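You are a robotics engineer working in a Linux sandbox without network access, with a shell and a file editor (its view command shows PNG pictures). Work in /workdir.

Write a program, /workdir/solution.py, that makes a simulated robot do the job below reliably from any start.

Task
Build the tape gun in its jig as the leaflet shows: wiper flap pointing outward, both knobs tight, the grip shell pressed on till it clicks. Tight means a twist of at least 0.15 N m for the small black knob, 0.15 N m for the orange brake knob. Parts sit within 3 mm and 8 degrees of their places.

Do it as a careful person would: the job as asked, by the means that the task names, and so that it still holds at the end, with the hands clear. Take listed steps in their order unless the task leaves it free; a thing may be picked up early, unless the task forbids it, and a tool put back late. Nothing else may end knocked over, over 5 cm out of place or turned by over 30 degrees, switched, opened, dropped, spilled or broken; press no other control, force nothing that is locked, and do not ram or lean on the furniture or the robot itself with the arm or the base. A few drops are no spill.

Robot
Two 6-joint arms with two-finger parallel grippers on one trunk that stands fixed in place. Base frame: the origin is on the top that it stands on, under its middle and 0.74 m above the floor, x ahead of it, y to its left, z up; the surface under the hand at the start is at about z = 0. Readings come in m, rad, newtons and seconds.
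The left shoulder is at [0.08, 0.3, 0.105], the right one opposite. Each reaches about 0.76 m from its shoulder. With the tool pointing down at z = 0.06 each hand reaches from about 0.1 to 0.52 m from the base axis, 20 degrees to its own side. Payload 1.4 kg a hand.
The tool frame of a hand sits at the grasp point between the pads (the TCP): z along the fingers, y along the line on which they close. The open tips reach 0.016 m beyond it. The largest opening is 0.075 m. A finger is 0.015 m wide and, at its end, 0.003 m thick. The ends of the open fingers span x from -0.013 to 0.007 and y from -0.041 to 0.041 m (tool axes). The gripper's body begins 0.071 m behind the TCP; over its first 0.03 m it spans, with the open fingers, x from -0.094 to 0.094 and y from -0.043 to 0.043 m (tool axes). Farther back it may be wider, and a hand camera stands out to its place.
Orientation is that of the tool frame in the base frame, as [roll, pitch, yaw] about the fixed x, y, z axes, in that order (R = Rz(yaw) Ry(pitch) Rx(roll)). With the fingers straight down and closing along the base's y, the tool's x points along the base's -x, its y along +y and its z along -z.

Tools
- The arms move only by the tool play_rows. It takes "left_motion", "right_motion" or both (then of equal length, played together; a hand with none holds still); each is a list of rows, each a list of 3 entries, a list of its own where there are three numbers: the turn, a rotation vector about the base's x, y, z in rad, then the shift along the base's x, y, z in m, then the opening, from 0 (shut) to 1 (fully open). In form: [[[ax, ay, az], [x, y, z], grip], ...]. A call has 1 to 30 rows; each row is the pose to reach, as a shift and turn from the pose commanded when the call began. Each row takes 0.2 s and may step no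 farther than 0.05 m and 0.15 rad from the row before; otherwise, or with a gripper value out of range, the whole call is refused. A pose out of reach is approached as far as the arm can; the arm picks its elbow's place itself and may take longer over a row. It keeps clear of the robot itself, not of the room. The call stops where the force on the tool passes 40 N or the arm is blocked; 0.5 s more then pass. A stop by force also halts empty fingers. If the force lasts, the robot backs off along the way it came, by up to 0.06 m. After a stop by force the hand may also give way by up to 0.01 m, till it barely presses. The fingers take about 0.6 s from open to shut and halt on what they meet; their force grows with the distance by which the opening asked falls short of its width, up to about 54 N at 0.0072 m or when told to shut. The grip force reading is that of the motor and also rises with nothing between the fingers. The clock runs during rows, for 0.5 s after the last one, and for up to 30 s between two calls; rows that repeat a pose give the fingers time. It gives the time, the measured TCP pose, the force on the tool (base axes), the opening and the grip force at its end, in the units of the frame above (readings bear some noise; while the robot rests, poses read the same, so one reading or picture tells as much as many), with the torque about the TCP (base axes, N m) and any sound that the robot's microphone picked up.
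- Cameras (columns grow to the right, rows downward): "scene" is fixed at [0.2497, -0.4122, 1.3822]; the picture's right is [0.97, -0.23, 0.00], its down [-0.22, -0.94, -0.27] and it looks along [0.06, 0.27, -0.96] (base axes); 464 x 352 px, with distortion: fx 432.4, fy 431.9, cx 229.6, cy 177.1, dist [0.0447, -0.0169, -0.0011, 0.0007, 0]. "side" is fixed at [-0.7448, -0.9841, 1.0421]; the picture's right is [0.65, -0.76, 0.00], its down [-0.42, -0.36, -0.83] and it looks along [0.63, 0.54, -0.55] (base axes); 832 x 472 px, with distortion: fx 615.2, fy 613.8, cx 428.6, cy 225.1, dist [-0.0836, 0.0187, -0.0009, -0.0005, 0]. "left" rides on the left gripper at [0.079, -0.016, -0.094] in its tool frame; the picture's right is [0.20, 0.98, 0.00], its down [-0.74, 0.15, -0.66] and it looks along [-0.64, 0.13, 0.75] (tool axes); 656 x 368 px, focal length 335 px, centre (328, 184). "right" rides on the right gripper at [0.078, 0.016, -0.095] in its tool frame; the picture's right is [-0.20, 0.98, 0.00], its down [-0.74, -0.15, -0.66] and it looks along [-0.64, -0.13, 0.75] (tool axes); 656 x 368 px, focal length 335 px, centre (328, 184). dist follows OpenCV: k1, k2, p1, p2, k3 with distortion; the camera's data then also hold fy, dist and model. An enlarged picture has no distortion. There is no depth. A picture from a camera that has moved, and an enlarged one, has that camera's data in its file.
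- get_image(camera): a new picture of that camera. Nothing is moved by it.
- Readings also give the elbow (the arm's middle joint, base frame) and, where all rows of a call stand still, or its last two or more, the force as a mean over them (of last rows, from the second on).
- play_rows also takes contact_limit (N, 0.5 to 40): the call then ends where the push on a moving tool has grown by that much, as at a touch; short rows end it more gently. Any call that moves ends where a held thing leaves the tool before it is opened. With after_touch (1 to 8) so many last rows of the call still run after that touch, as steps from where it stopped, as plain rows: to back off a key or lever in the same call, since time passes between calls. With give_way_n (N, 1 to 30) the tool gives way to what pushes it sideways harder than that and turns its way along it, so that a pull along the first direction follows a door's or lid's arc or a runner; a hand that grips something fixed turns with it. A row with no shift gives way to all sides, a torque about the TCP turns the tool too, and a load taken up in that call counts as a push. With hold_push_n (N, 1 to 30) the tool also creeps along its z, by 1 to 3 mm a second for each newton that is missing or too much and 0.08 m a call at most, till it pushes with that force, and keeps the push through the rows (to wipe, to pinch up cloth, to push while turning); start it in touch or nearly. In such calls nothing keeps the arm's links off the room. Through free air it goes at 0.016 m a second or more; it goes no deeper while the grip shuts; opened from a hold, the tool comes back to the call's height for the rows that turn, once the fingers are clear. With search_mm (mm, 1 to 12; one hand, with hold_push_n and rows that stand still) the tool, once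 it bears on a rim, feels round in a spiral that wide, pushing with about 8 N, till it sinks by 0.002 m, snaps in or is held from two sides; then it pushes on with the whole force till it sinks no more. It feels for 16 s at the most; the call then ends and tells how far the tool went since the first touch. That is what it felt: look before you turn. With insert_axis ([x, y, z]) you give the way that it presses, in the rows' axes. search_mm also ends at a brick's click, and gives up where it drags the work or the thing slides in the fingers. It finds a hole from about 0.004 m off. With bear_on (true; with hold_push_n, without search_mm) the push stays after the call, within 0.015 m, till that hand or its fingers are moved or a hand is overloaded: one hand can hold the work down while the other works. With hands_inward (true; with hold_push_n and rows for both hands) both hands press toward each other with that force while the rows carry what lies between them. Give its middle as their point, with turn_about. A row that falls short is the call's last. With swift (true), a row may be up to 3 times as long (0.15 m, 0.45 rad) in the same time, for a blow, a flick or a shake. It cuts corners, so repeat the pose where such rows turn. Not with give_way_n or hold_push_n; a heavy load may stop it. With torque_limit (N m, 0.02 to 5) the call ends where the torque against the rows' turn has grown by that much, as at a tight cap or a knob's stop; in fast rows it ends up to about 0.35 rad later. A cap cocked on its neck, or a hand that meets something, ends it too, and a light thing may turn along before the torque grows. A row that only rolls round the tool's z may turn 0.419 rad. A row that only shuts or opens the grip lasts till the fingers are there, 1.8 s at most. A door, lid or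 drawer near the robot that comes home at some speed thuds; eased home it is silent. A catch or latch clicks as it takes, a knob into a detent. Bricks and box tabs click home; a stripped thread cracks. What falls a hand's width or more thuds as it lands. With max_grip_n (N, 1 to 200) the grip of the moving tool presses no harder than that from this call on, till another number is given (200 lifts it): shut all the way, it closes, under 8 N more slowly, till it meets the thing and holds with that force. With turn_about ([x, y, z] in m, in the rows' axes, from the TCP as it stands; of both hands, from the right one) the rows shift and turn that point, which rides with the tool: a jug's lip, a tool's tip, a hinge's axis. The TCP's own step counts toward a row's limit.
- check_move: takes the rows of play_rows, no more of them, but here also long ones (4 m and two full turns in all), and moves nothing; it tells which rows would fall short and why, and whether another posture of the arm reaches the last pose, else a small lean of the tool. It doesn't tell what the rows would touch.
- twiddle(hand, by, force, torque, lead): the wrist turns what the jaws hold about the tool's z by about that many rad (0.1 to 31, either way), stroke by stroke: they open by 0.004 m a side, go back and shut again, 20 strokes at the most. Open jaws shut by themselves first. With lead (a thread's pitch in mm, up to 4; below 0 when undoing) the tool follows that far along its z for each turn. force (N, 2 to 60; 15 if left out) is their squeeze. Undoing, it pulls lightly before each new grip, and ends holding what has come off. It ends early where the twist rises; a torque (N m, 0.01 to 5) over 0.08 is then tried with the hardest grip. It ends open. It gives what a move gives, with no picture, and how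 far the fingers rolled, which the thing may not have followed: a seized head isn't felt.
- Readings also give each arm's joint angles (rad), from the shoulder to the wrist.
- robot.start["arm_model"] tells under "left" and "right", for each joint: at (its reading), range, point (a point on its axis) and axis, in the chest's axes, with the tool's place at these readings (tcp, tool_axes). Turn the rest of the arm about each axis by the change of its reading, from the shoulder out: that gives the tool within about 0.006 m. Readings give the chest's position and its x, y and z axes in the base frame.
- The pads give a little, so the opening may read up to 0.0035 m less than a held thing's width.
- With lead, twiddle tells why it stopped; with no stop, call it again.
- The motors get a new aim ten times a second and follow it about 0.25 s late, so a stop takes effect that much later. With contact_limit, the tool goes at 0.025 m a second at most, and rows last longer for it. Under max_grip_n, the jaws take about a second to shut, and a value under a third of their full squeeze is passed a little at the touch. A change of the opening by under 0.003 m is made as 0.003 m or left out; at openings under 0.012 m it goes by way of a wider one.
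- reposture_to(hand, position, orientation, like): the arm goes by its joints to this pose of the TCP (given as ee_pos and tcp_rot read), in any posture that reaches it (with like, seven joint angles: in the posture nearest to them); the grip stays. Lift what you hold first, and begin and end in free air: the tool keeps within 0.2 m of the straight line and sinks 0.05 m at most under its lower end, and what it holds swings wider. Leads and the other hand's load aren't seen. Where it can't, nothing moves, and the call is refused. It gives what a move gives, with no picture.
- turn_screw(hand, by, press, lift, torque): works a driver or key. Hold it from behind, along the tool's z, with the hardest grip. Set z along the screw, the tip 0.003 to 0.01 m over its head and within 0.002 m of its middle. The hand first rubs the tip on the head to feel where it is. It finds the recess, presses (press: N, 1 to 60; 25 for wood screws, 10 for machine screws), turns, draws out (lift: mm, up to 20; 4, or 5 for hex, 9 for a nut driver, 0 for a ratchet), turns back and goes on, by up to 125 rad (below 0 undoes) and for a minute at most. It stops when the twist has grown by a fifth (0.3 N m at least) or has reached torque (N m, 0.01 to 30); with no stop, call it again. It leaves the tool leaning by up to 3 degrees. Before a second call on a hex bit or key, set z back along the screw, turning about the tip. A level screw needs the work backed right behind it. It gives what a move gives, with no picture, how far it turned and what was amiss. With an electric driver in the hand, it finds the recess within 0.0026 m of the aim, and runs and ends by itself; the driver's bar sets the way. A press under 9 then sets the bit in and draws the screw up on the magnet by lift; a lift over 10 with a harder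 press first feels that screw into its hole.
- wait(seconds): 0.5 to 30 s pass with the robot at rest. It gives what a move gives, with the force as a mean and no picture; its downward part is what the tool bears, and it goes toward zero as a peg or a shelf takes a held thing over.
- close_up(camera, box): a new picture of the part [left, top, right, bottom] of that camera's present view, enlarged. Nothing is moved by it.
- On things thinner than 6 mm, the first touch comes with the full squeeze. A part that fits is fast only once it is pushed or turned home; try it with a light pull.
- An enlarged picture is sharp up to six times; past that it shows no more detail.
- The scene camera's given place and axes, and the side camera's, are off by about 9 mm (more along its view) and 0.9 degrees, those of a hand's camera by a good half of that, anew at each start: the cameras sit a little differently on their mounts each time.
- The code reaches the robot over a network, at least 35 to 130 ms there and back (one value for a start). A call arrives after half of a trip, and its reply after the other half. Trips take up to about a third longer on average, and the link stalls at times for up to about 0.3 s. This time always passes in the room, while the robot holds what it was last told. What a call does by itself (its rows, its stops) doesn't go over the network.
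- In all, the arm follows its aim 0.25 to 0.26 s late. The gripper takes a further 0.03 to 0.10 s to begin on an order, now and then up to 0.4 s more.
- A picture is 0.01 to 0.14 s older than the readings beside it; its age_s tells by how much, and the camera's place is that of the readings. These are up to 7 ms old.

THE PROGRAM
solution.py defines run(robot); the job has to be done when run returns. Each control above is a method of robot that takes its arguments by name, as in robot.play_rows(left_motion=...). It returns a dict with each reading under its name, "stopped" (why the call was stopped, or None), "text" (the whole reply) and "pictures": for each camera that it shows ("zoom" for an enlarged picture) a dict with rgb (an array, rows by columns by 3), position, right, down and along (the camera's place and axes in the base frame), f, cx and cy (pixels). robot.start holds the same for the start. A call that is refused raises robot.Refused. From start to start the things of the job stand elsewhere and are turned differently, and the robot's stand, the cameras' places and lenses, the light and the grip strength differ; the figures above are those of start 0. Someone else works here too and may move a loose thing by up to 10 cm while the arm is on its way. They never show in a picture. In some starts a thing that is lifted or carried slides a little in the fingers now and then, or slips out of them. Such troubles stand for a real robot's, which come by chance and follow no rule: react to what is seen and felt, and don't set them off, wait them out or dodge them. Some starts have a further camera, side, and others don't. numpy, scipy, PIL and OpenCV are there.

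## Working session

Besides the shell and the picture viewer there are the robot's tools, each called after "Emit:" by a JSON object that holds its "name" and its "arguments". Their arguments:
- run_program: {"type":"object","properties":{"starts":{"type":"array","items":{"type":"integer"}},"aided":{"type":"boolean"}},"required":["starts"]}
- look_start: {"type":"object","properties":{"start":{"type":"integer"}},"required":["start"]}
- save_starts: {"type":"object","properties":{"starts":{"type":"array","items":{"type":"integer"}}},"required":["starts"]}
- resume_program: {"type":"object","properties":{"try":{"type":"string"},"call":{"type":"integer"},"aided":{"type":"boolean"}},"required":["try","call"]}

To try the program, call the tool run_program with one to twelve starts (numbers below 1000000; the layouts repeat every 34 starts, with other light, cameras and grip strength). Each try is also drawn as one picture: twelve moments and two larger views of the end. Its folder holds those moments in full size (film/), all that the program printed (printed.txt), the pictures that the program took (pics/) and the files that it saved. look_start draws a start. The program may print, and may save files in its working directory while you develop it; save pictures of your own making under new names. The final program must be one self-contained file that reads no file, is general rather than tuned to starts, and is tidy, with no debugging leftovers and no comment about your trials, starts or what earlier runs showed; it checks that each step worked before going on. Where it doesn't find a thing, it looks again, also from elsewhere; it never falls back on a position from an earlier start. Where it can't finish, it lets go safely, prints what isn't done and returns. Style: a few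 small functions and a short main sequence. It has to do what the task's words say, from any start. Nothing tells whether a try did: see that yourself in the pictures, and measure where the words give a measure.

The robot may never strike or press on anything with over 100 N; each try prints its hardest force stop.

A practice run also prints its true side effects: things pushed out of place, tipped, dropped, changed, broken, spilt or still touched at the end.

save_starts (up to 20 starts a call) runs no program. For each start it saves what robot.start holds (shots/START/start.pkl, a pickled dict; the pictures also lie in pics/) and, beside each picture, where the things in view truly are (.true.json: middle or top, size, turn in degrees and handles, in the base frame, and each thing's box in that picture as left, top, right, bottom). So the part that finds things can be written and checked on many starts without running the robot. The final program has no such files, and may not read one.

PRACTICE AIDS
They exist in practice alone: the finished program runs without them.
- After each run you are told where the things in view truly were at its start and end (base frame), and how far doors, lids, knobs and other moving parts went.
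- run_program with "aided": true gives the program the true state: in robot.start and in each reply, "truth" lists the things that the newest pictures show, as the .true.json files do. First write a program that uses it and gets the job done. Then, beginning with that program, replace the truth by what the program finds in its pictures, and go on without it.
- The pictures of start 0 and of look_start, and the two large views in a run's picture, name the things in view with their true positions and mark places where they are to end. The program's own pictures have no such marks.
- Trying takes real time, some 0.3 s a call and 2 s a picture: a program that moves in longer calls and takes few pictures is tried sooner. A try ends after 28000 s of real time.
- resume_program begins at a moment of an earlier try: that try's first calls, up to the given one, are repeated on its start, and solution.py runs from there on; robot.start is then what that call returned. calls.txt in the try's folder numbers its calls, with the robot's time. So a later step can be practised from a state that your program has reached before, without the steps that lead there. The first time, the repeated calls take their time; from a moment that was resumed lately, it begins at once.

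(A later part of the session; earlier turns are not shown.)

```bash
cd /workdir && ls && wc -l src/*.py && cat build.sh && cat dev/flips.py
```

```text
__pycache__
build.sh
ck
dev
pics
runs
shots
solution.py
src
start0
view
  145 src/a_geometry.py
  214 src/b_shapes.py
  117 src/c_vision.py
  190 src/d_arm.py
  145 src/e_parts.py
  117 src/f_finding.py
  307 src/g_cell.py
  148 src/g_survey.py
  356 src/h_steps.py
  103 src/z_main.py
 1842 total
#!/bin/bash
# build.sh -> final solution (no dev lines);  build.sh dev [checkpoint] -> logging build;  build.sh dev/x.py -> experiment
cd /workdir
if [ -z "$1" ]; then cat src/[a-z]_*.py | grep -v '#DEV' > solution.py
elif [ "$1" = dev ]; then cat src/[a-z]_*.py dev/harness.py > solution.py; [ -n "$2" ] && echo "RESUME = '/workdir/$2'" >> solution.py
else cat src/[a-z]_*.py dev/harness.py "$@" > solution.py; fi
python3 -m py_compile solution.py && wc -l solution.py
"""flips.py layouts: plans for fallen parts"""
exec(open('/workdir/dev/offline.py').read())
import time
for st in map(int,sys.argv[1:]):
    rng=np.random.default_rng(st);cell=fake_cell(st);out=[];t=time.time()
    for i,part in enumerate(cell.parts):
        T0=part.T
        if i in (2,3):
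            part.T=shift(*free_spots(cell,part,T0,[cell.arms])[2]);T0=part.T
        kinds={round(l[2,2],1)+round(abs(l[2,0]))*.01:l for l in part.lies[::-1] if l[2,2]<.9}
        for z,lie in kinds.items():
            s='%s%.0f:'%(part.name[:3],z);lie=turn(z=rng.uniform(0,7))@lie
            part.T=shift(*(T0[:3,3]-apply(lie,part.skin.mean(0)))[:2])@lie
            try:
                for k in range(5):
                    p=make_plan(cell,part);s+='%.0f'%p.cost
                    if p.relay is None: break
                    part.T=p.relay;s+='>'
                    if .2<part.T[2,2]<.5: part.T=shift(*part.T[:2,3])@turn(z=rng.uniform(0,7))
            except Trouble as e: s+='NONE(%.2f)'%min(np.linalg.norm(part.T[:2,3]-foot(h)[:2]) for h in SIDE)
            out.append(s)
        part.T=cell.seat(part);part.seated=True
    print(st,*out,'%.0fs'%(time.time()-t),flush=True)
```

```bash
cd /workdir && cat src/a_geometry.py src/b_shapes.py src/d_arm.py
```

```text
"""Builds the tape gun in its jig.

The scene camera finds the things. Each arm calibrates itself on the jig with its hand camera, and
each part is measured on the table and again in the fingers before it goes on its post.
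Poses are 4 x 4 matrices in a world that is tied to the jig, with the table at z = 0.
"""
from collections import namedtuple
from itertools import product, takewhile

import cv2
import numpy as np
from scipy.spatial import ConvexHull
from scipy.spatial.transform import Rotation


class Trouble(Exception):
    """A step went wrong and may be tried anew."""


# ---------------------------------------------------------------- geometry

def rot(vector):
    return cv2.Rodrigues(np.array(vector, float))[0]


def rotvec(R):
    v = np.array([R[2, 1] - R[1, 2], R[0, 2] - R[2, 0], R[1, 0] - R[0, 1]]) / 2
    sin, cos = np.linalg.norm(v), (np.trace(R) - 1) / 2
    return v * np.arctan2(sin, cos) / max(sin, 1e-12) if cos > -.9 else Rotation.from_matrix(R).as_rotvec()


def pose(R=np.eye(3), p=(0, 0, 0)):
    T = np.eye(4)
    T[:3, :3], T[:3, 3] = R, p
    return T


def shift(x=0., y=0., z=0.):
    return pose(p=(x, y, z))


def turn(x=0., y=0., z=0.):
    return pose(rot((x, y, z)))


def inv(T):
    return pose(T[:3, :3].T, -T[:3, :3].T @ T[:3, 3])


def apply(T, points):
    return points @ T[:3, :3].T + T[:3, 3]


def twist(x):
    return pose(rot(x[3:]), x[:3])


def untwist(T):
    return np.concatenate([T[:3, 3], rotvec(T[:3, :3])])


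def adjoint(T):
    R = T[:3, :3]
    return np.block([[R, np.cross(T[:3, 3], R.T).T], [np.zeros((3, 3)), R]])


def weights(*sigmas):
    return np.diag(1 / np.array(sigmas) ** 2)


def distance(A, B):
    return np.linalg.norm(A[:3, 3] - B[:3, 3])


def angle(A, B):
    return np.linalg.norm(rotvec(A[:3, :3].T @ B[:3, :3]))


def circle(x, y, r, n=24):
    a = np.arange(n) * 2 * np.pi / n
    return np.c_[x + r * np.cos(a), y + r * np.sin(a)]


def rect(x0, x1, y0, y1):
    return np.array([[x0, y0], [x1, y0], [x1, y1], [x0, y1]], float)


def at(outline, z):
    return np.c_[outline, np.full(len(outline), z)]


# ---------------------------------------------------------------- kinematics

SIDE = {'left': 1, 'right': -1}
DOWN = pose(np.diag([-1., 1, -1]))
PIVOTS = np.array([[0, 0, 0], [.02, 0, .105], [.02, 0, .369], [.265, 0, .429], [.265, 0, .355], [.265, 0, .355]])
AXES = np.array([[0, 0, 1.], [0, 1, 0], [0, 1, 0], [0, 1, 0], [1, 0, 0], [0, 0, 1]])
LOWEST = np.array([-2.58, -1.535, -1.535, -3.106, -1.535, -2.059])
HIGHEST = np.array([2.58, 2.059, 1.483, -.035, 1.535, 2.059])
MOUNT = {'left': twist([.0778, -.0162, -.0949, -.5996, -.4877, 1.3037]),
         'right': twist([.0779, .016, -.0959, -.5149, -.6324, 1.6898])}


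def foot(hand):
    return np.array([.06, .3 * SIDE[hand], 0])


def forward(hand, q):
    R, p = np.eye(3), foot(hand)
    for pivot, axis, a in zip(PIVOTS, AXES, q):
        turned = R @ rot(axis * a)
        R, p = turned, p + (R - turned) @ pivot
    return pose(R @ DOWN[:3, :3], p + R @ (.221, 0, .1888))


def inverse(hand, T):
    """The six joint angles for a tool pose, or None beyond the arm's length."""
    x, z = T[:3, 0], T[:3, 2]
    v = T[:3, 3] - .1662 * z - .044 * x - foot(hand) - (0, 0, .105)
    q1 = np.arctan2(v[1], v[0])
    back = rot((0, 0, -q1))
    v, x, z = back @ v, back @ x, back @ z
    q5, pitch = np.arcsin(min(1, max(-1, z[1]))), np.arctan2(-z[0], -z[2])
    r, h = v[0] - .02 + .074 * np.sin(pitch), v[2] + .074 * np.cos(pitch)
    a, b, d = .264, np.hypot(.245, .06), np.hypot(r, h)
    if not .05 < d < a + b - .006:
        return None
    q2 = np.arctan2(r, h) - np.arccos((a * a + d * d - b * b) / (2 * a * d))
    q3 = np.pi - np.arccos((a * a + b * b - d * d) / (2 * a * b)) - np.arctan2(.245, .06)
    x = -(rot((0, pitch, 0)) @ rot((q5, 0, 0))).T @ x
    return np.array([q1, q2, q3, pitch - q2 - q3, q5, np.arctan2(x[1], x[0])])


def gravity(q):
    """The torques that the arm's weight puts on its joints."""
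    wrist = -1.49 * np.sin(q[1] + q[2] + q[3])
    elbow = wrist + 4.48 * np.cos(q[1] + q[2]) + 1.3 * np.sin(q[1] + q[2])
    return np.array([0, elbow + 7.68 * np.sin(q[1]), elbow, wrist, 0, 0])


def aimed(p, yaw, tilt=0., lean=0.):
    """A tool pose that points down, tilted toward the direction yaw."""
    return pose(p=p) @ turn(z=yaw) @ turn(y=-tilt) @ turn(x=lean) @ DOWN


# ---------------------------------------------------------------- shapes

UNDER = -.01


class Shape:
    """Convex solids, painted patches and the edges by which they are known. Built in mm, used in m.

    Edges and patches at the height UNDER show only from below."""

    def __init__(self, step=1.):
        self.step = step
        self.points, self.tangents, self.walls = np.zeros((0, 3)), np.zeros((0, 3)), np.zeros((0, 4))
        self.solids, self.planes, self.patches = [], [], []

    def edge(self, points, tangents):
        self.points = np.vstack([self.points, points / 1000])
        self.tangents = np.vstack([self.tangents, np.broadcast_to(tangents, points.shape)])
        return self

    def line(self, *corners):
        for a, b in zip(np.array(corners, float), np.array(corners[1:], float)):
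            length = np.linalg.norm(b - a)
            n = max(1, round(length / self.step))
            self.edge(a + np.outer((np.arange(n) + .5) / n, b - a), (b - a) / length)
        return self

    def loop(self, outline, z):
        return self.line(*at(outline, z), (*outline[0], z))

    def ring(self, x, y, r, z):
        u = circle(0, 0, 1, max(10, round(2 * np.pi * r / self.step)))
        return self.edge(at(u * r + (x, y), z), at(u @ [[0, 1], [-1, 0]], 0))

    def hull(self, corners):
        self.solids.append(np.array(corners, float) / 1000)
        self.planes.append(np.unique(ConvexHull(self.solids[-1]).equations.round(7), axis=0))
        return self

    def block(self, outline, z0, z1):
        return self.hull(np.r_[at(outline, z0), at(outline, z1)])

    def prism(self, outline, z0, z1):
        for x, y in outline:
            self.line((x, y, z0), (x, y, z1))
        return self.loop(outline, z0).loop(outline, z1).block(outline, z0, z1)

    def cylinder(self, x, y, r, z0, z1, rims=()):
        n = max(1, round((z1 - z0) / self.step))
        self.walls = np.vstack([self.walls, [np.array([x, y, z0 + (z1 - z0) * (i + .5) / n, r]) / 1000 for i in range(n)]])
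        for z in rims:
            self.ring(x, y, r, z)
        return self.block(circle(x, y, r, 16), z0, z1)

    def paint(self, outline, z, colour):
        self.patches.append((at(outline, z) / 1000, colour))
        return self

    def join(self, other):
        self.edge(other.points * 1000, other.tangents)
        self.walls = np.vstack([self.walls, other.walls])
        self.solids, self.planes, self.patches = self.solids + other.solids, self.planes + other.planes, self.patches + other.patches
        return self

    def edges(self, eye):
        """Edge points and their directions, with the outlines that round walls show to this eye."""
        v = eye[:2] - self.walls[:, :2]
        toward = np.arctan2(v[:, 1], v[:, 0])
        aside = np.arccos(np.minimum(self.walls[:, 3] / np.maximum(np.linalg.norm(v, axis=1), 1e-9), 1))
        sides = [self.walls[:, :3] + self.walls[:, 3:] * np.c_[np.cos(a), np.sin(a), 0 * a]
                 for a in (toward + aside, toward - aside)]
        facing = (self.points[:, 2] >= 0) | (eye[2] < 0)
        return np.vstack([self.points[facing], *sides]), np.vstack([self.tangents[facing], np.tile([0, 0, 1.], (2 * len(v), 1))])

    def hides(self, points, eye, grow=-.00025):
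        hidden = np.zeros(len(points), bool)
        for planes in self.planes:
            near, far = points @ planes[:, :3].T + planes[:, 3] - grow, planes[:, :3] @ eye + planes[:, 3] - grow
            t = near / np.where(near == far, 1e-12, near - far)
            enter = np.where(near > 0, np.where(far > 0, 2, t), 0).max(1)
            hidden |= enter < np.where((near <= 0) & (far > 0), t, 1).min(1)
        return hidden

    def contains(self, points, grow=0.):
        return np.any([(points @ p[:, :3].T + p[:, 3]).max(1) < grow for p in self.planes], axis=0)

    def skin(self, spacing):
        """Points spread over the surface."""
        points = []
        for corners in self.solids:
            for triangle in corners[ConvexHull(corners).simplices]:
                n = int(np.ptp(triangle, axis=0).max() / spacing * 2) + 1
                points.append(np.array([(i, j, n - i - j) for i in range(n + 1) for j in range(n + 1 - i)]) / n @ triangle)
        points = np.vstack(points)
        first = np.unique(np.round(points / spacing), axis=0, return_index=True)[1]
        return np.vstack([points[first], *self.solids])


def finger_shape(opening, sides=(-1, 1)):
    shape = Shape(1.5)
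    sections = [(15, -7.5, 6.2, 2.6), (-14, -27.5, 6.6, 7.1), (-40, -47, 7, 17.5), (-68, -94, 8, 25)]
    outline = [(7, 17.45, -40), (6.5, 7.07, -13.8), (6.17, 2.31, 13.9), (5.16, -.13, 14), (-7, 0, 13.9), (-37, 0, -27)]
    for side in sides:
        shape.line(*[(x, side * (y + opening * 500), z) for x, y, z in outline])
        for pair in zip(sections, sections[1:]):
            shape.hull(np.vstack([at(rect(x0, x1, side * opening * 500, side * (y + opening * 500)), z) for z, x0, x1, y in pair]))
    return shape


def palm_shape(hand):
    y = -16 * SIDE[hand]
    camera = (105, -103), (98, -86), (83, -81), (62, -100), (83, -124), (98, -119)
    shape = Shape().block(rect(-94, 10, -50, 50), -215, -68).block(rect(0, 70, y - 12, y + 12), -125, -88)
    return shape.hull([(x, y + side, z) for x, z in camera for side in (-20, 20)])


def base_shape():
    shape = Shape(4.5).loop(rect(-93.4, 95.3, -115.4, 118.6), 11.5).block(rect(-93.4, 95.3, -115.4, 118.6), 0, 11.5)
    shape.step = 3.
    for x, y in (79.3, 62), (5.8, 105.6), (-39.2, 105.7), (.7, 6.6), (-44.2, 6.5), (-79.7, 58.2), (-79.5, 36.2):
        shape.ring(x, y, 4.6, 16.9).block(circle(x, y, 4.6, 12), 11.5, 16.9)
    for x, y in rect(-84.2, 85.6, -106, 110):
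        shape.ring(x, y, 3.2, 12.5)
    return shape


def frame_shape():
    plate = np.array([(74, 84), (74, 39), (56, 12), (-62, 12), (-74, 24), (-74, 90), (-64, 100), (58, 100)])
    shape = Shape(2.).loop(plate, 15).block(plate, 11.5, 15).paint(plate, 15, 'white').paint(rect(20, 52, -99, 16), 39, 'black')
    shape.cylinder(41, 66, 3.86, 15, 92, [15]).ring(41, 66, 3, 94)
    shape.cylinder(-26, 80, 5.86, 15, 66.9, [15, 66.9]).cylinder(-26, 80, 2.95, 66.9, 86.5).ring(-26, 80, 2, 88.3)
    shape.prism(rect(-62.8, -57.2, 77.2, 82.8), 15, 66.8)
    for x, y in (-54, 38), (-20, 26):
        shape.cylinder(x, y, 3.7, 15, 66.5, [15, 66.5]).cylinder(x, y, 2.3, 66.5, 74)
    shape.step = 3.
    shape.prism(rect(21.9, 49.8, -98.7, 4.8), 25.6, 39).prism(rect(18.9, 53, 4.8, 16.1), 11.5, 55.1)
    for y in -18, -78:
        shape.cylinder(36, y, 2.85, 39, 44.7, [39, 44.7])
    return shape.block(rect(20, 52, -100, 5), 11.5, 25)


def stand_shape():
    """The room that the leaflet and its stand take, from the middle of the leaflet's lower edge."""
    shape = Shape()
    for x in range(0, 134, 8):
        shape.block(rect(x, 195, -210, 210), 0, min(265, 2 * x + 16))
    return shape


def roller_shape(r, chamfer):
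    shape = Shape().cylinder(0, 0, r, chamfer, 50 - chamfer, [chamfer, 50 - chamfer]).ring(0, 0, 4.5 - chamfer / 2, 50 - chamfer)
    return (shape.ring(0, 0, r - chamfer, 50) if chamfer else shape).paint(circle(0, 0, 4.3), 50, 'any')


def wiper_shape():
    shape = Shape().prism(rect(-7.9, 7.9, -7.9, 7.9), 0, 50).prism(rect(-35.6, -7.9, -1.1, 1.1), 0, 50)
    return shape.loop(rect(-3.7, 3.7, -3.7, 3.7), 50).loop(rect(-3.7, 3.7, -3.7, 3.7), 0)


def cover_shape():
    shape = Shape().prism(rect(-28, 28, -38, 38), .3, 7.9)
    for x, y, r in (14, 26, 3.6), (20, -28, 3.06), (-14, -16, 3.06):
        shape.ring(x, y, r, 7.9).ring(x, y, r, UNDER)
    return shape


def hub_shape():
    shape = Shape().cylinder(0, 0, 27, .5, 2.6, [1, 2.5]).cylinder(0, 0, 18.2, 2.6, 50.6, [50.6])
    shape.ring(0, 0, 26.3, UNDER).ring(0, 0, 4.47, UNDER)
    return shape.ring(0, 0, 16.9, 52).ring(0, 0, 4.47, 50.6).paint(circle(0, 0, 4.5), 52, 'any')


def roll_shape():
    shape = Shape().cylinder(0, 0, 29, .2, 47.5, [.2, 47.5]).ring(0, 0, 18.85, 48).ring(0, 0, 21.24, 48)
    return shape.paint(circle(0, 0, 21.2), 48, 'any')


def disc_shape():
    shape = Shape().cylinder(0, 0, 26, .3, 2.4, [2.3]).cylinder(0, 0, 10.96, 2.4, 12.3, [12.3])
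    shape.ring(0, 0, 25.8, UNDER).ring(0, 0, 4.47, UNDER)
    return shape.ring(0, 0, 10.26, 13).ring(0, 0, 4.47, 12.4).paint(circle(0, 0, 4.5), 13, 'any')


def knob_shape(r, brass, bore):
    lobes = lambda less: circle(0, 0, 1, 48) * (r - less + .05 * r * np.cos(np.arange(48) * np.pi / 4))[:, None]
    shape = Shape(1.6).loop(lobes(.3), 5.3).loop(lobes(0), 14.75).loop(lobes(.95), 15.78).block(circle(0, 0, r * .95, 12), 5.3, 15)
    shape.step = .8
    shape.cylinder(0, 0, brass + .72, .4, 5.3, [.3]).ring(0, 0, brass, 16).ring(0, 0, bore + .72, 16).ring(0, 0, bore, 15.25)
    for z in 16, UNDER:
        shape.paint(circle(0, 0, brass), z, 'brass').paint(circle(0, 0, bore + .4), z, 'any')
    return shape.ring(0, 0, bore + .3, UNDER)


def shell_shape():
    shape = Shape().loop(rect(-14.6, 14.6, -49.9, 49.9), .3).loop(rect(-14.8, 14.8, -49.7, 49.7), 13.3)
    shape.block(rect(-14.7, 14.7, -49.8, 49.8), 0, 13.5).block(rect(-12, 12, -47, 47), 13, 15.5)
    for y in range(-36, 37, 12):
        shape.loop(rect(-10, 10, y - 2, y + 2), 16.1).paint(rect(-10, 10, y - 2, y + 2), 16, 'green')
    return shape.ring(0, 30, 3.4, UNDER).ring(0, -30, 3.4, UNDER)


BASE, FRAME, STAND = base_shape(), frame_shape(), stand_shape()
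JIG = Shape().join(BASE).join(FRAME)
WRIST = Shape().block(rect(-94, 39, -32, 32), -203, -132).block(rect(-41, 39, -35, 35), -275, -200)
WRIST_SKIN = WRIST.skin(.02)
FINGER = finger_shape(0, [1]).skin(.0045)
PALM = {hand: palm_shape(hand).skin(.011) for hand in SIDE}


def hand_points(hand, opening):
    finger = FINGER + (0, opening / 2, 0)
    return np.vstack([finger, finger * (1, -1, 1), PALM[hand]])


# ---------------------------------------------------------------- arms

JAWS = .075
SAG = np.array([0, .001, .005, .005, 0, 0])
# Camera mount, joint zeros, place of the foot and sag of three joints: how far each may be off.
SPREAD = np.array([.005] * 3 + [.008] * 3 + [.05] * 6 + [.02, .02, .008, .02, .02, .03] + [.001, .002, .002])
PLAY = np.diag([.0005] * 3 + [.002] * 3) ** 2
SHAKE = np.array([1, 1, -1, 1, -1, 1.])
Load = namedtuple('Load', 'part T width')


class Arm:
    """One arm, with a model of its errors that it learns from its views of the jig."""

    def __init__(self, robot, hand):
        self.robot, self.hand = robot, hand
        self.errors, self.views, self.bias = np.zeros(len(SPREAD)), [], np.eye(4)
        self.seen_mount, self.mount_weight = MOUNT[hand], np.zeros((6, 6))
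        self.grip, self.load, self.parked, self.heard = 1., None, False, ''
        self.read(robot.start)
        self.aim, self.rests = self.q, 0

    def read(self, reply):
        q, side = reply[self.hand + '_joint angles'], SIDE[self.hand]
        self.q = np.array([-side * q[0], q[1], q[3] - np.pi / 2, q[4] - np.pi / 2, side * (q[5] - np.pi / 2), side * q[6]])
        self.opening, self.force = reply[self.hand + '_opening'], np.array(reply[self.hand + '_force'])
        self.elbow = np.array(reply[self.hand + '_elbow'])
        self.heard += str(reply.get('heard', ''))
        note('   heard', reply['heard']) if reply.get('heard') else None  #DEV
        return reply

    def bend(self, q, errors):
        return errors[6:12] + (SAG + np.concatenate([[0], errors[18:], [0, 0]])) * gravity(q)

    def model(self, q, errors):
        return twist(errors[12:18]) @ forward(self.hand, q + self.bend(q, errors))

    def tool(self, q=None):
        """Where the tool truly is at these readings."""
        return self.bias @ self.model(self.q if q is None else q, self.errors)

    def joints(self, T):
        """The readings at which the tool truly is at T, or None."""
        q = inverse(self.hand, inv(self.bias @ twist(self.errors[12:18])) @ T)
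        return None if q is None else q - self.bend(q - self.errors[6:12], self.errors)

    def slack(self, T):
        """How far the joints stay from their limits at T; below zero out of reach."""
        q = self.joints(T)
        return -1. if q is None else min((q - LOWEST).min(), (HIGHEST - q).min())

    def mount(self):
        return MOUNT[self.hand] @ twist(self.errors[:6])

    def camera(self):
        return self.tool() @ self.mount()

    def fingers(self, grow=.0015):
        return finger_shape(self.opening + (.002 if self.load else 0)), inv(self.mount()), grow

    def wrist(self, T):
        """The frame of the link before the last joint, with the tool at T."""
        q = self.joints(T)
        return T @ shift(-.044) @ turn(z=0 if q is None else q[5])

    def placed(self, T, points):
        """Points of the hand, together with those of the wrist, with the tool at T."""
        return np.vstack([apply(T, points), apply(self.wrist(T), WRIST_SKIN)])

    def body(self):
        """A rough shape of the whole arm."""
        T, shape = self.tool(), Shape()
        joints = foot(self.hand), foot(self.hand) + (0, 0, .105), self.elbow, (self.wrist(T) @ shift(z=-.24))[:3, 3]
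        for ends in zip(joints, joints[1:]):
            shape.hull(np.vstack([at(circle(0, 0, 45, 8), z) + end * 1000 for z in (-30, 30) for end in ends]))
        for link, place in (palm_shape(self.hand), T), (finger_shape(self.opening), T), (WRIST, self.wrist(T)):
            for corners in link.solids:
                shape.hull(apply(place, corners) * 1000)
        return shape

    def photo(self):
        photo = Photo(self.robot.get_image(camera=self.hand)['pictures'][self.hand])
        q = inverse(self.hand, photo.T @ inv(MOUNT[self.hand]))
        self.q = self.q if q is None else q
        return photo

    def close_up(self, photo, points):
        """An enlarged photo of these points of the camera's frame."""
        uv = np.clip(photo.project(points), 0, photo.size - 1)
        half = min(.5, max(1 / 12, ((np.ptp(uv, axis=0) + 24) / photo.size).max() / 2)) * photo.size
        middle = np.clip((uv.min(0) + uv.max(0)) / 2, half, photo.size - half)
        box = np.r_[middle - half, middle + half].round().astype(int).tolist()
        enlarged = Photo(self.robot.close_up(camera=self.hand, box=box)['pictures']['zoom'])
        enlarged.zoom = enlarged.f / photo.f
        return enlarged

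    def misfit(self, errors, q, camera):
        mount = MOUNT[self.hand] @ twist(errors[:6])
        return untwist(inv(self.model(q, errors)) @ camera @ inv(mount))

    def learn(self, camera, doubt):
        """Takes in the true pose of the camera at the present readings; doubt is its covariance in the tool's frame."""
        self.views.append((self.q, camera, np.linalg.cholesky(np.linalg.inv(doubt + PLAY)).T))
        self.views = self.views[:12] + self.views[12:][-24:]

        def residuals(errors):
            mount = untwist(self.seen_mount @ inv(MOUNT[self.hand] @ twist(errors[:6])))
            return np.concatenate([errors / SPREAD, self.mount_weight @ mount] +
                                  [weight @ self.misfit(errors, q, seen) for q, seen, weight in self.views])

        for _ in range(3 if len(self.views) < 6 else 1):
            r = residuals(self.errors)
            J = np.array([residuals(self.errors + step) - r for step in np.eye(len(SPREAD)) * 1e-6]).T / 1e-6
            self.errors = self.errors - np.linalg.lstsq(J, r, rcond=None)[0]
        rest = PLAY @ np.linalg.solve(doubt + PLAY, self.misfit(self.errors, self.q, camera))
        T = self.model(self.q, self.errors)
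        self.bias = shift(*T[:3, :3] @ rest[:3])

    def play(self, path, opening=None, **options):
        """Runs through a list of joint angles, a row for each; gives the last reply."""
        self.grip = self.grip if opening is None else float(np.clip(opening / JAWS, 0, 1))
        for first in range(0, len(path), 30):
            start, rows = forward(self.hand, self.aim), []
            for q in path[first:first + 30]:
                T = forward(self.hand, q)
                rows.append([rotvec(T[:3, :3] @ start[:3, :3].T).tolist(), (T[:3, 3] - start[:3, 3]).tolist(), self.grip])
            try:
                reply = self.read(self.robot.play_rows(**{self.hand + '_motion': rows}, **options))
            except self.robot.Refused as refusal:
                raise Trouble('a move of the %s arm was refused: %s' % (self.hand, refusal))
            if 'out of reach' in reply['text']:
                reply['stopped'] = reply['stopped'] or 'out of reach'
            self.aim, self.rests = (self.q, 0) if reply['stopped'] else (q, self.rests)
            note('   stopped:', reply['stopped']) if reply['stopped'] else None  #DEV
            if self.load and self.opening < self.load.width - .006:
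                part, self.load = self.load.part, None
                raise Trouble('the %s slipped out of the fingers' % part.name)
            if reply['stopped']:
                break
        return reply

    def steps(self, a, b, pace=.03):
        """Joint angles from a to b, starting and ending gently."""
        poses = [forward(self.hand, a + (b - a) * t) for t in np.linspace(0, 1, 9)]
        n = int(8 * 1.3 * max(max(distance(A, B) / pace, angle(A, B) / .13) for A, B in zip(poses, poses[1:]))) + 1
        t = np.arange(1, n + 1) / n
        return list(a + np.outer(t - .25 * np.sin(2 * np.pi * t) / (2 * np.pi), b - a))

    def straight(self, T, pace=.01):
        """Joint angles along a straight line of the tool from the present aim to T."""
        start = self.tool(self.aim)
        x = untwist(inv(start) @ T)
        n = int(max(np.linalg.norm(x[:3]) / pace, np.linalg.norm(x[3:]) / .1)) + 1
        path = [self.joints(start @ twist(x * (i + 1) / n)) for i in range(n)]
        if any(q is None for q in path):
            raise Trouble('a move is out of reach')
        return path

    def move(self, T, pace=.01, opening=None, **options):
        return self.play(self.straight(T, pace), opening, **options)

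    def withdraw(self, length):
        """Draws the tool back along its axis, as far as the arm reaches."""
        path = [self.joints(self.tool(self.aim) @ shift(z=-d)) for d in np.linspace(0, length, 7)]
        return self.play([self.aim, *takewhile(lambda q: q is not None, path[1:])])

    def settle(self, T, size=.02, rows=24):
        """Goes to T with a fading shake, which keeps the joints' friction from holding the tool off its aim."""
        path = self.straight(T)
        path += [path[-1] + SHAKE * size * (1 - k / (rows - 1)) * (-1) ** k for k in range(rows)]
        reply = self.play(path)
        self.rests += 1
        self.aim = self.aim + (self.q - self.aim) / min(self.rests, 4)
        return reply

    def wiggle(self, T, radius, rows=30):
        """Goes to T while circling ever wider about the way, so that a hole finds its post."""
        line = self.straight(T, distance(self.tool(self.aim), T) / (rows * .4) + 1e-6)
        path = []
        for k in range(rows):
            fade = min(1, (rows - 1 - k) / 5)
            r = radius * min(1, .4 + k / rows) * fade
            q = self.joints(shift(r * np.cos(1.75 * k), r * np.sin(1.75 * k)) @ self.tool(line[min(k, len(line) - 1)]))
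            path.append((line[-1] if q is None else q) + SHAKE * .012 * fade * (-1) ** k)
        return self.play(path)

    def jaws(self, opening, **options):
        return self.play([self.aim] * 3, opening, **options)
```

```bash
cd /workdir && cat src/e_parts.py
```

```text
# ---------------------------------------------------------------- parts and room

Grasp = namedtuple('Grasp', 'T width cost seats')
TILTS, STEEP = range(-20, 51, 10), (-50, 50)


def grasps(point, width, depth, tilts=TILTS, yaws=(0,), cost=0., seats=True):
    """Tool poses in a part's frame that hold point (mm) so deep beyond the TCP, tilted about the closing line.

    Those that do not seat the part only serve to lay it down anew."""
    return [Grasp(aimed(np.array(point) / 1000, np.radians(yaw), np.radians(tilt)) @ shift(z=-depth / 1000),
                  width / 1000, cost + min(abs(tilt - 5), 50) / 30, seats) for yaw in yaws for tilt in tilts]


def undersides(height, point, width, yaws=(0,), tilts=(45, -42)):
    """Steep grasps of a part of this height that lies upside down, where point is taken from the table."""
    return [g._replace(T=shift(z=height / 1000) @ turn(x=np.pi) @ g.T) for g in grasps(point, width, 12, tilts, yaws, seats=False)]


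def spun(lies, count, whole=2 * np.pi):
    return [turn(z=whole * k / count) @ lie for lie in lies for k in range(count)]


def tipped(reach, height):
    """Poses of a flat part on either end, so far past the point of balance that it falls right side up."""
    return [shift(y=-reach / 1000, z=height / 1000) @ turn(x=1.19) @ shift(y=reach / 1000) @ turn(z=a) for a in (0, np.pi)]


class Part:
    def __init__(self, name, shape, colour, seat, top, turns, holds, flip=0, falls=(), halfway=None, guises=()):
        """In mm: its seat on the frame and the top of what it is slipped over. It looks alike in so many turns
        about its z, and also upside down where flip gives its height. It may have fallen over by the rotations in falls;
        it is righted by way of the first of these, or of halfway. It is easily mistaken for itself moved by one of guises."""
        self.name, self.shape, self.colour, self.holds = name, shape, colour, holds
        self.seat, self.rise = shift(*np.array(seat) / 1000), (top - seat[2]) / 1000
        self.round = turns > 6
        self.flips = [np.eye(4)] + [shift(z=flip / 1000) @ turn(x=np.pi)] * bool(flip)
        self.turns = [over @ turn(z=2 * np.pi * k / turns) for over in self.flips[:1 + self.round] for k in range(turns)]
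        self.skin = shape.skin(.005)
        self.guises = [np.eye(4), *guises]
        self.upright = spun([np.eye(4)], 1 if turns > 2 else 30 // turns, 2 * np.pi / turns)
        fallen = [self.laid(turn(*np.radians(fall))) for fall in falls]
        self.lies = self.upright + [T for lie in fallen for T in (spun([lie], 24) if lie[2, 2] > -.9 else [up @ lie for up in self.upright])]
        self.halfway = halfway or fallen[:1]
        self.perch = {'black knob': .006, 'orange knob': .0065, 'grip shell': .001}.get(name, 0.)
        self.T, self.upset, self.seated, self.missed_at = None, False, False, []

    def laid(self, T):
        """The pose in which the part rests at the origin, turned as at T."""
        return shift(z=-(self.skin @ T[2, :3]).min()) @ pose(T[:3, :3])

    def middle(self):
        return apply(self.T, self.skin.mean(0))


def round_grasps(width, *heights):
    upright = [grasp for k, z in enumerate(heights) for grasp in grasps((0, 0, z), width, 3, cost=.4 * k)]
    far = grasps((0, 0, 43), width, 10, (55, 60), cost=2, seats=False)
    fallen = grasps((0, 0, 37), width, 10, STEEP, seats=False) + grasps((0, 0, 25), width, 10, (-90, 90), seats=False)
    return upright + far + fallen


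def knob_grasps(width):
    upright = [grasp for tilt in TILTS for grasp in grasps((0, 0, 9.5 + abs(tilt) / 12), width, 9, (tilt,), (30,), max(0, tilt - 20) / 30)]
    return upright + grasps((0, 0, 10.5), width, 12, (46, -43), (30,), 1, False) + undersides(16, (0, 0, 7.3), width, (30,), (46, -42))


def wiper_grasps():
    holds = grasps((0, 0, 26), 16, 3, yaws=(0, 180)) + grasps((0, 0, 38), 16, 3, yaws=(0, 180), cost=.5)
    holds += grasps((-14, 0, 36), 44, 12, STEEP, (90, -90), seats=False)
    holds += grasps((-14, 0, 25), 44, 12, (-110, -90, 90, 110), (90, -90), seats=False)
    holds += grasps((0, 0, 37), 16, 10, STEEP, (0, 180), seats=False) + grasps((0, 0, 25), 16, 10, (-90, 90), (0, 180), seats=False)
    return holds + [g._replace(T=shift(z=.025) @ turn(x=side * np.pi / 2) @ g.T)
                    for side in (1, -1) for g in grasps((0, 0, 0), 50, 10, (-20, 0, 20), (0, 180), seats=False)]


def cover_grasps():
    holds = grasps((0, 0, 5), 56, 11.5, yaws=(90, -90))
    holds += [g._replace(T=shift(y=y) @ g.T, cost=g.cost + 1, seats=False) for g in holds for y in (.024, -.024)]
    return holds + [grasp for y in (20, -20) for grasp in undersides(8, (0, y, 7.6), 56, (90, -90))]


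def shell_grasps():
    holds = [grasp for y in (0, 22, -22) for grasp in grasps((0, y, 9), 29, 9, yaws=(90,), cost=abs(y) / 20)]
    holds += [g._replace(T=g.T @ shift(z=.0085) @ turn(x=lean) @ shift(z=-.012), seats=False) for g in holds for lean in (.2, -.2)]
    return holds + undersides(16, (0, 25, 9), 29, (90, -90))


def tape_gun_parts():
    """The parts in the order of the leaflet."""
    side, over, lobes = [(90, 0, 0)], [(180, 0, 0)], [turn(z=np.radians(a)) for a in (30, 15, 45)]
    leaning = [turn(x=.17), turn(x=-.17), turn(z=.2), turn(z=-.2)]
    either_way = [turn(z=np.pi)] + leaning + [turn(z=np.pi) @ lean for lean in leaning]
    hub = round_grasps(36.5, 31) + undersides(52, (0, 0, 50.5), 54)
    disc = grasps((0, 0, 9), 22, 10.5) + undersides(13, (0, 0, 11.8), 52, tilts=(48, -44))
    return [
        Part('pressure roller', roller_shape(15, 0), 'black', (-54, 38, 15), 76, 36, round_grasps(30, 28, 38), 50, side),
        Part('guide roller', roller_shape(7.5, .7), 'brass', (-20, 26, 15), 76, 36, round_grasps(15, 28, 38), 50, side),
        Part('wiper', wiper_shape(), 'red', (-60, 80, 15), 67, 1, wiper_grasps(), 50, side + [(0, 90, 0)], guises=leaning[::-1]),
        Part('cover', cover_shape(), 'green', (-40, 54, 67), 89, 1, cover_grasps(), 0, over, tipped(38, 12), either_way),
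        Part('black knob', knob_shape(11.45, 6.7, 3.32), 'black', (-26, 80, 75), 89, 6, knob_grasps(22), 0, side + over, guises=lobes),
        Part('hub', hub_shape(), 'green', (41, 66, 15), 94, 36, hub, 0, [(100, 0, 0)] + over),
        Part('tape roll', roll_shape(), 'brass', (41, 66, 18.5), 94, 36, round_grasps(58, 29), 48, side),
        Part('retaining disc', disc_shape(), 'white', (41, 66, 67), 94, 36, disc, 0, over, tipped(26, 24)[:1]),
        Part('orange knob', knob_shape(14.31, 7.7, 4.32), 'brass', (41, 66, 80), 94, 6, knob_grasps(28), 0, side + over, guises=lobes),
        Part('grip shell', shell_shape(), 'black', (36, -48, 40), 46, 2, shell_grasps(), 0, over, tipped(50, 5)[:1],
             [shift(y=.012), shift(y=-.012)]),
    ]


REST = Shape().block(rect(-87, 117, 190, 258), 0, 8).block(rect(42, 49, 205, 243), 8, 16).block(rect(89, 96, 205, 243), 8, 16)
REST.block(circle(-59, 224, 4, 8), 8, 30).block(circle(-8, 224, 4, 8), 8, 30)
WALL = Shape().block(rect(460, 520, -1000, 1000), 0, 220)
ROBOT = Shape().block(circle(0, 0, 55), 0, 60).block(circle(0, 0, 50), 0, 125)
for level in range(100, 600, 25):
    ROBOT.block(circle(36 - .36 * level, 0, 22, 12), level, level + 25)
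for side in SIDE.values():
    ROBOT.block(circle(60, 300 * side, 60), 0, 170).block(rect(20, 100, 300 * side - 105, 300 * side + 105), 0, 12)


class Relief:
    """A height map of all that stands on the table."""
    CELL, CORNER, MARGINS = .0015, np.array([-.45, -.9]), (.0015, .004, .008, .015)

    def __init__(self, things):
        heights = np.zeros((1200, 1000), np.float32)
        solids = [apply(T, corners) for shape, T in things for corners in shape.solids]
        for corners in sorted(solids, key=lambda c: c[:, 2].max()):
            outline = cv2.convexHull(np.int32((corners[:, :2] - self.CORNER) / self.CELL * 16))
            cv2.fillConvexPoly(heights, outline, float(corners[:, 2].max()), shift=4)
        self.maps = []
        for margin in self.MARGINS:
            disc = cv2.getStructuringElement(cv2.MORPH_ELLIPSE, (2 * int(margin / self.CELL - .4) + 1,) * 2)
            grown = cv2.dilate(heights, disc)
            self.maps.append(np.where(grown > 0, grown + margin, 0))

    def room(self, points):
        """How many of the growing margins these points keep; 0 where they would touch something."""
        u, v = np.clip((points[:, :2] - self.CORNER) / self.CELL + .5, 0, (999, 1199)).astype(int).T
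        for level, heights in enumerate(self.maps):
            if (points[:, 2] < heights[v, u]).any():
                return level
        return len(self.maps)
```

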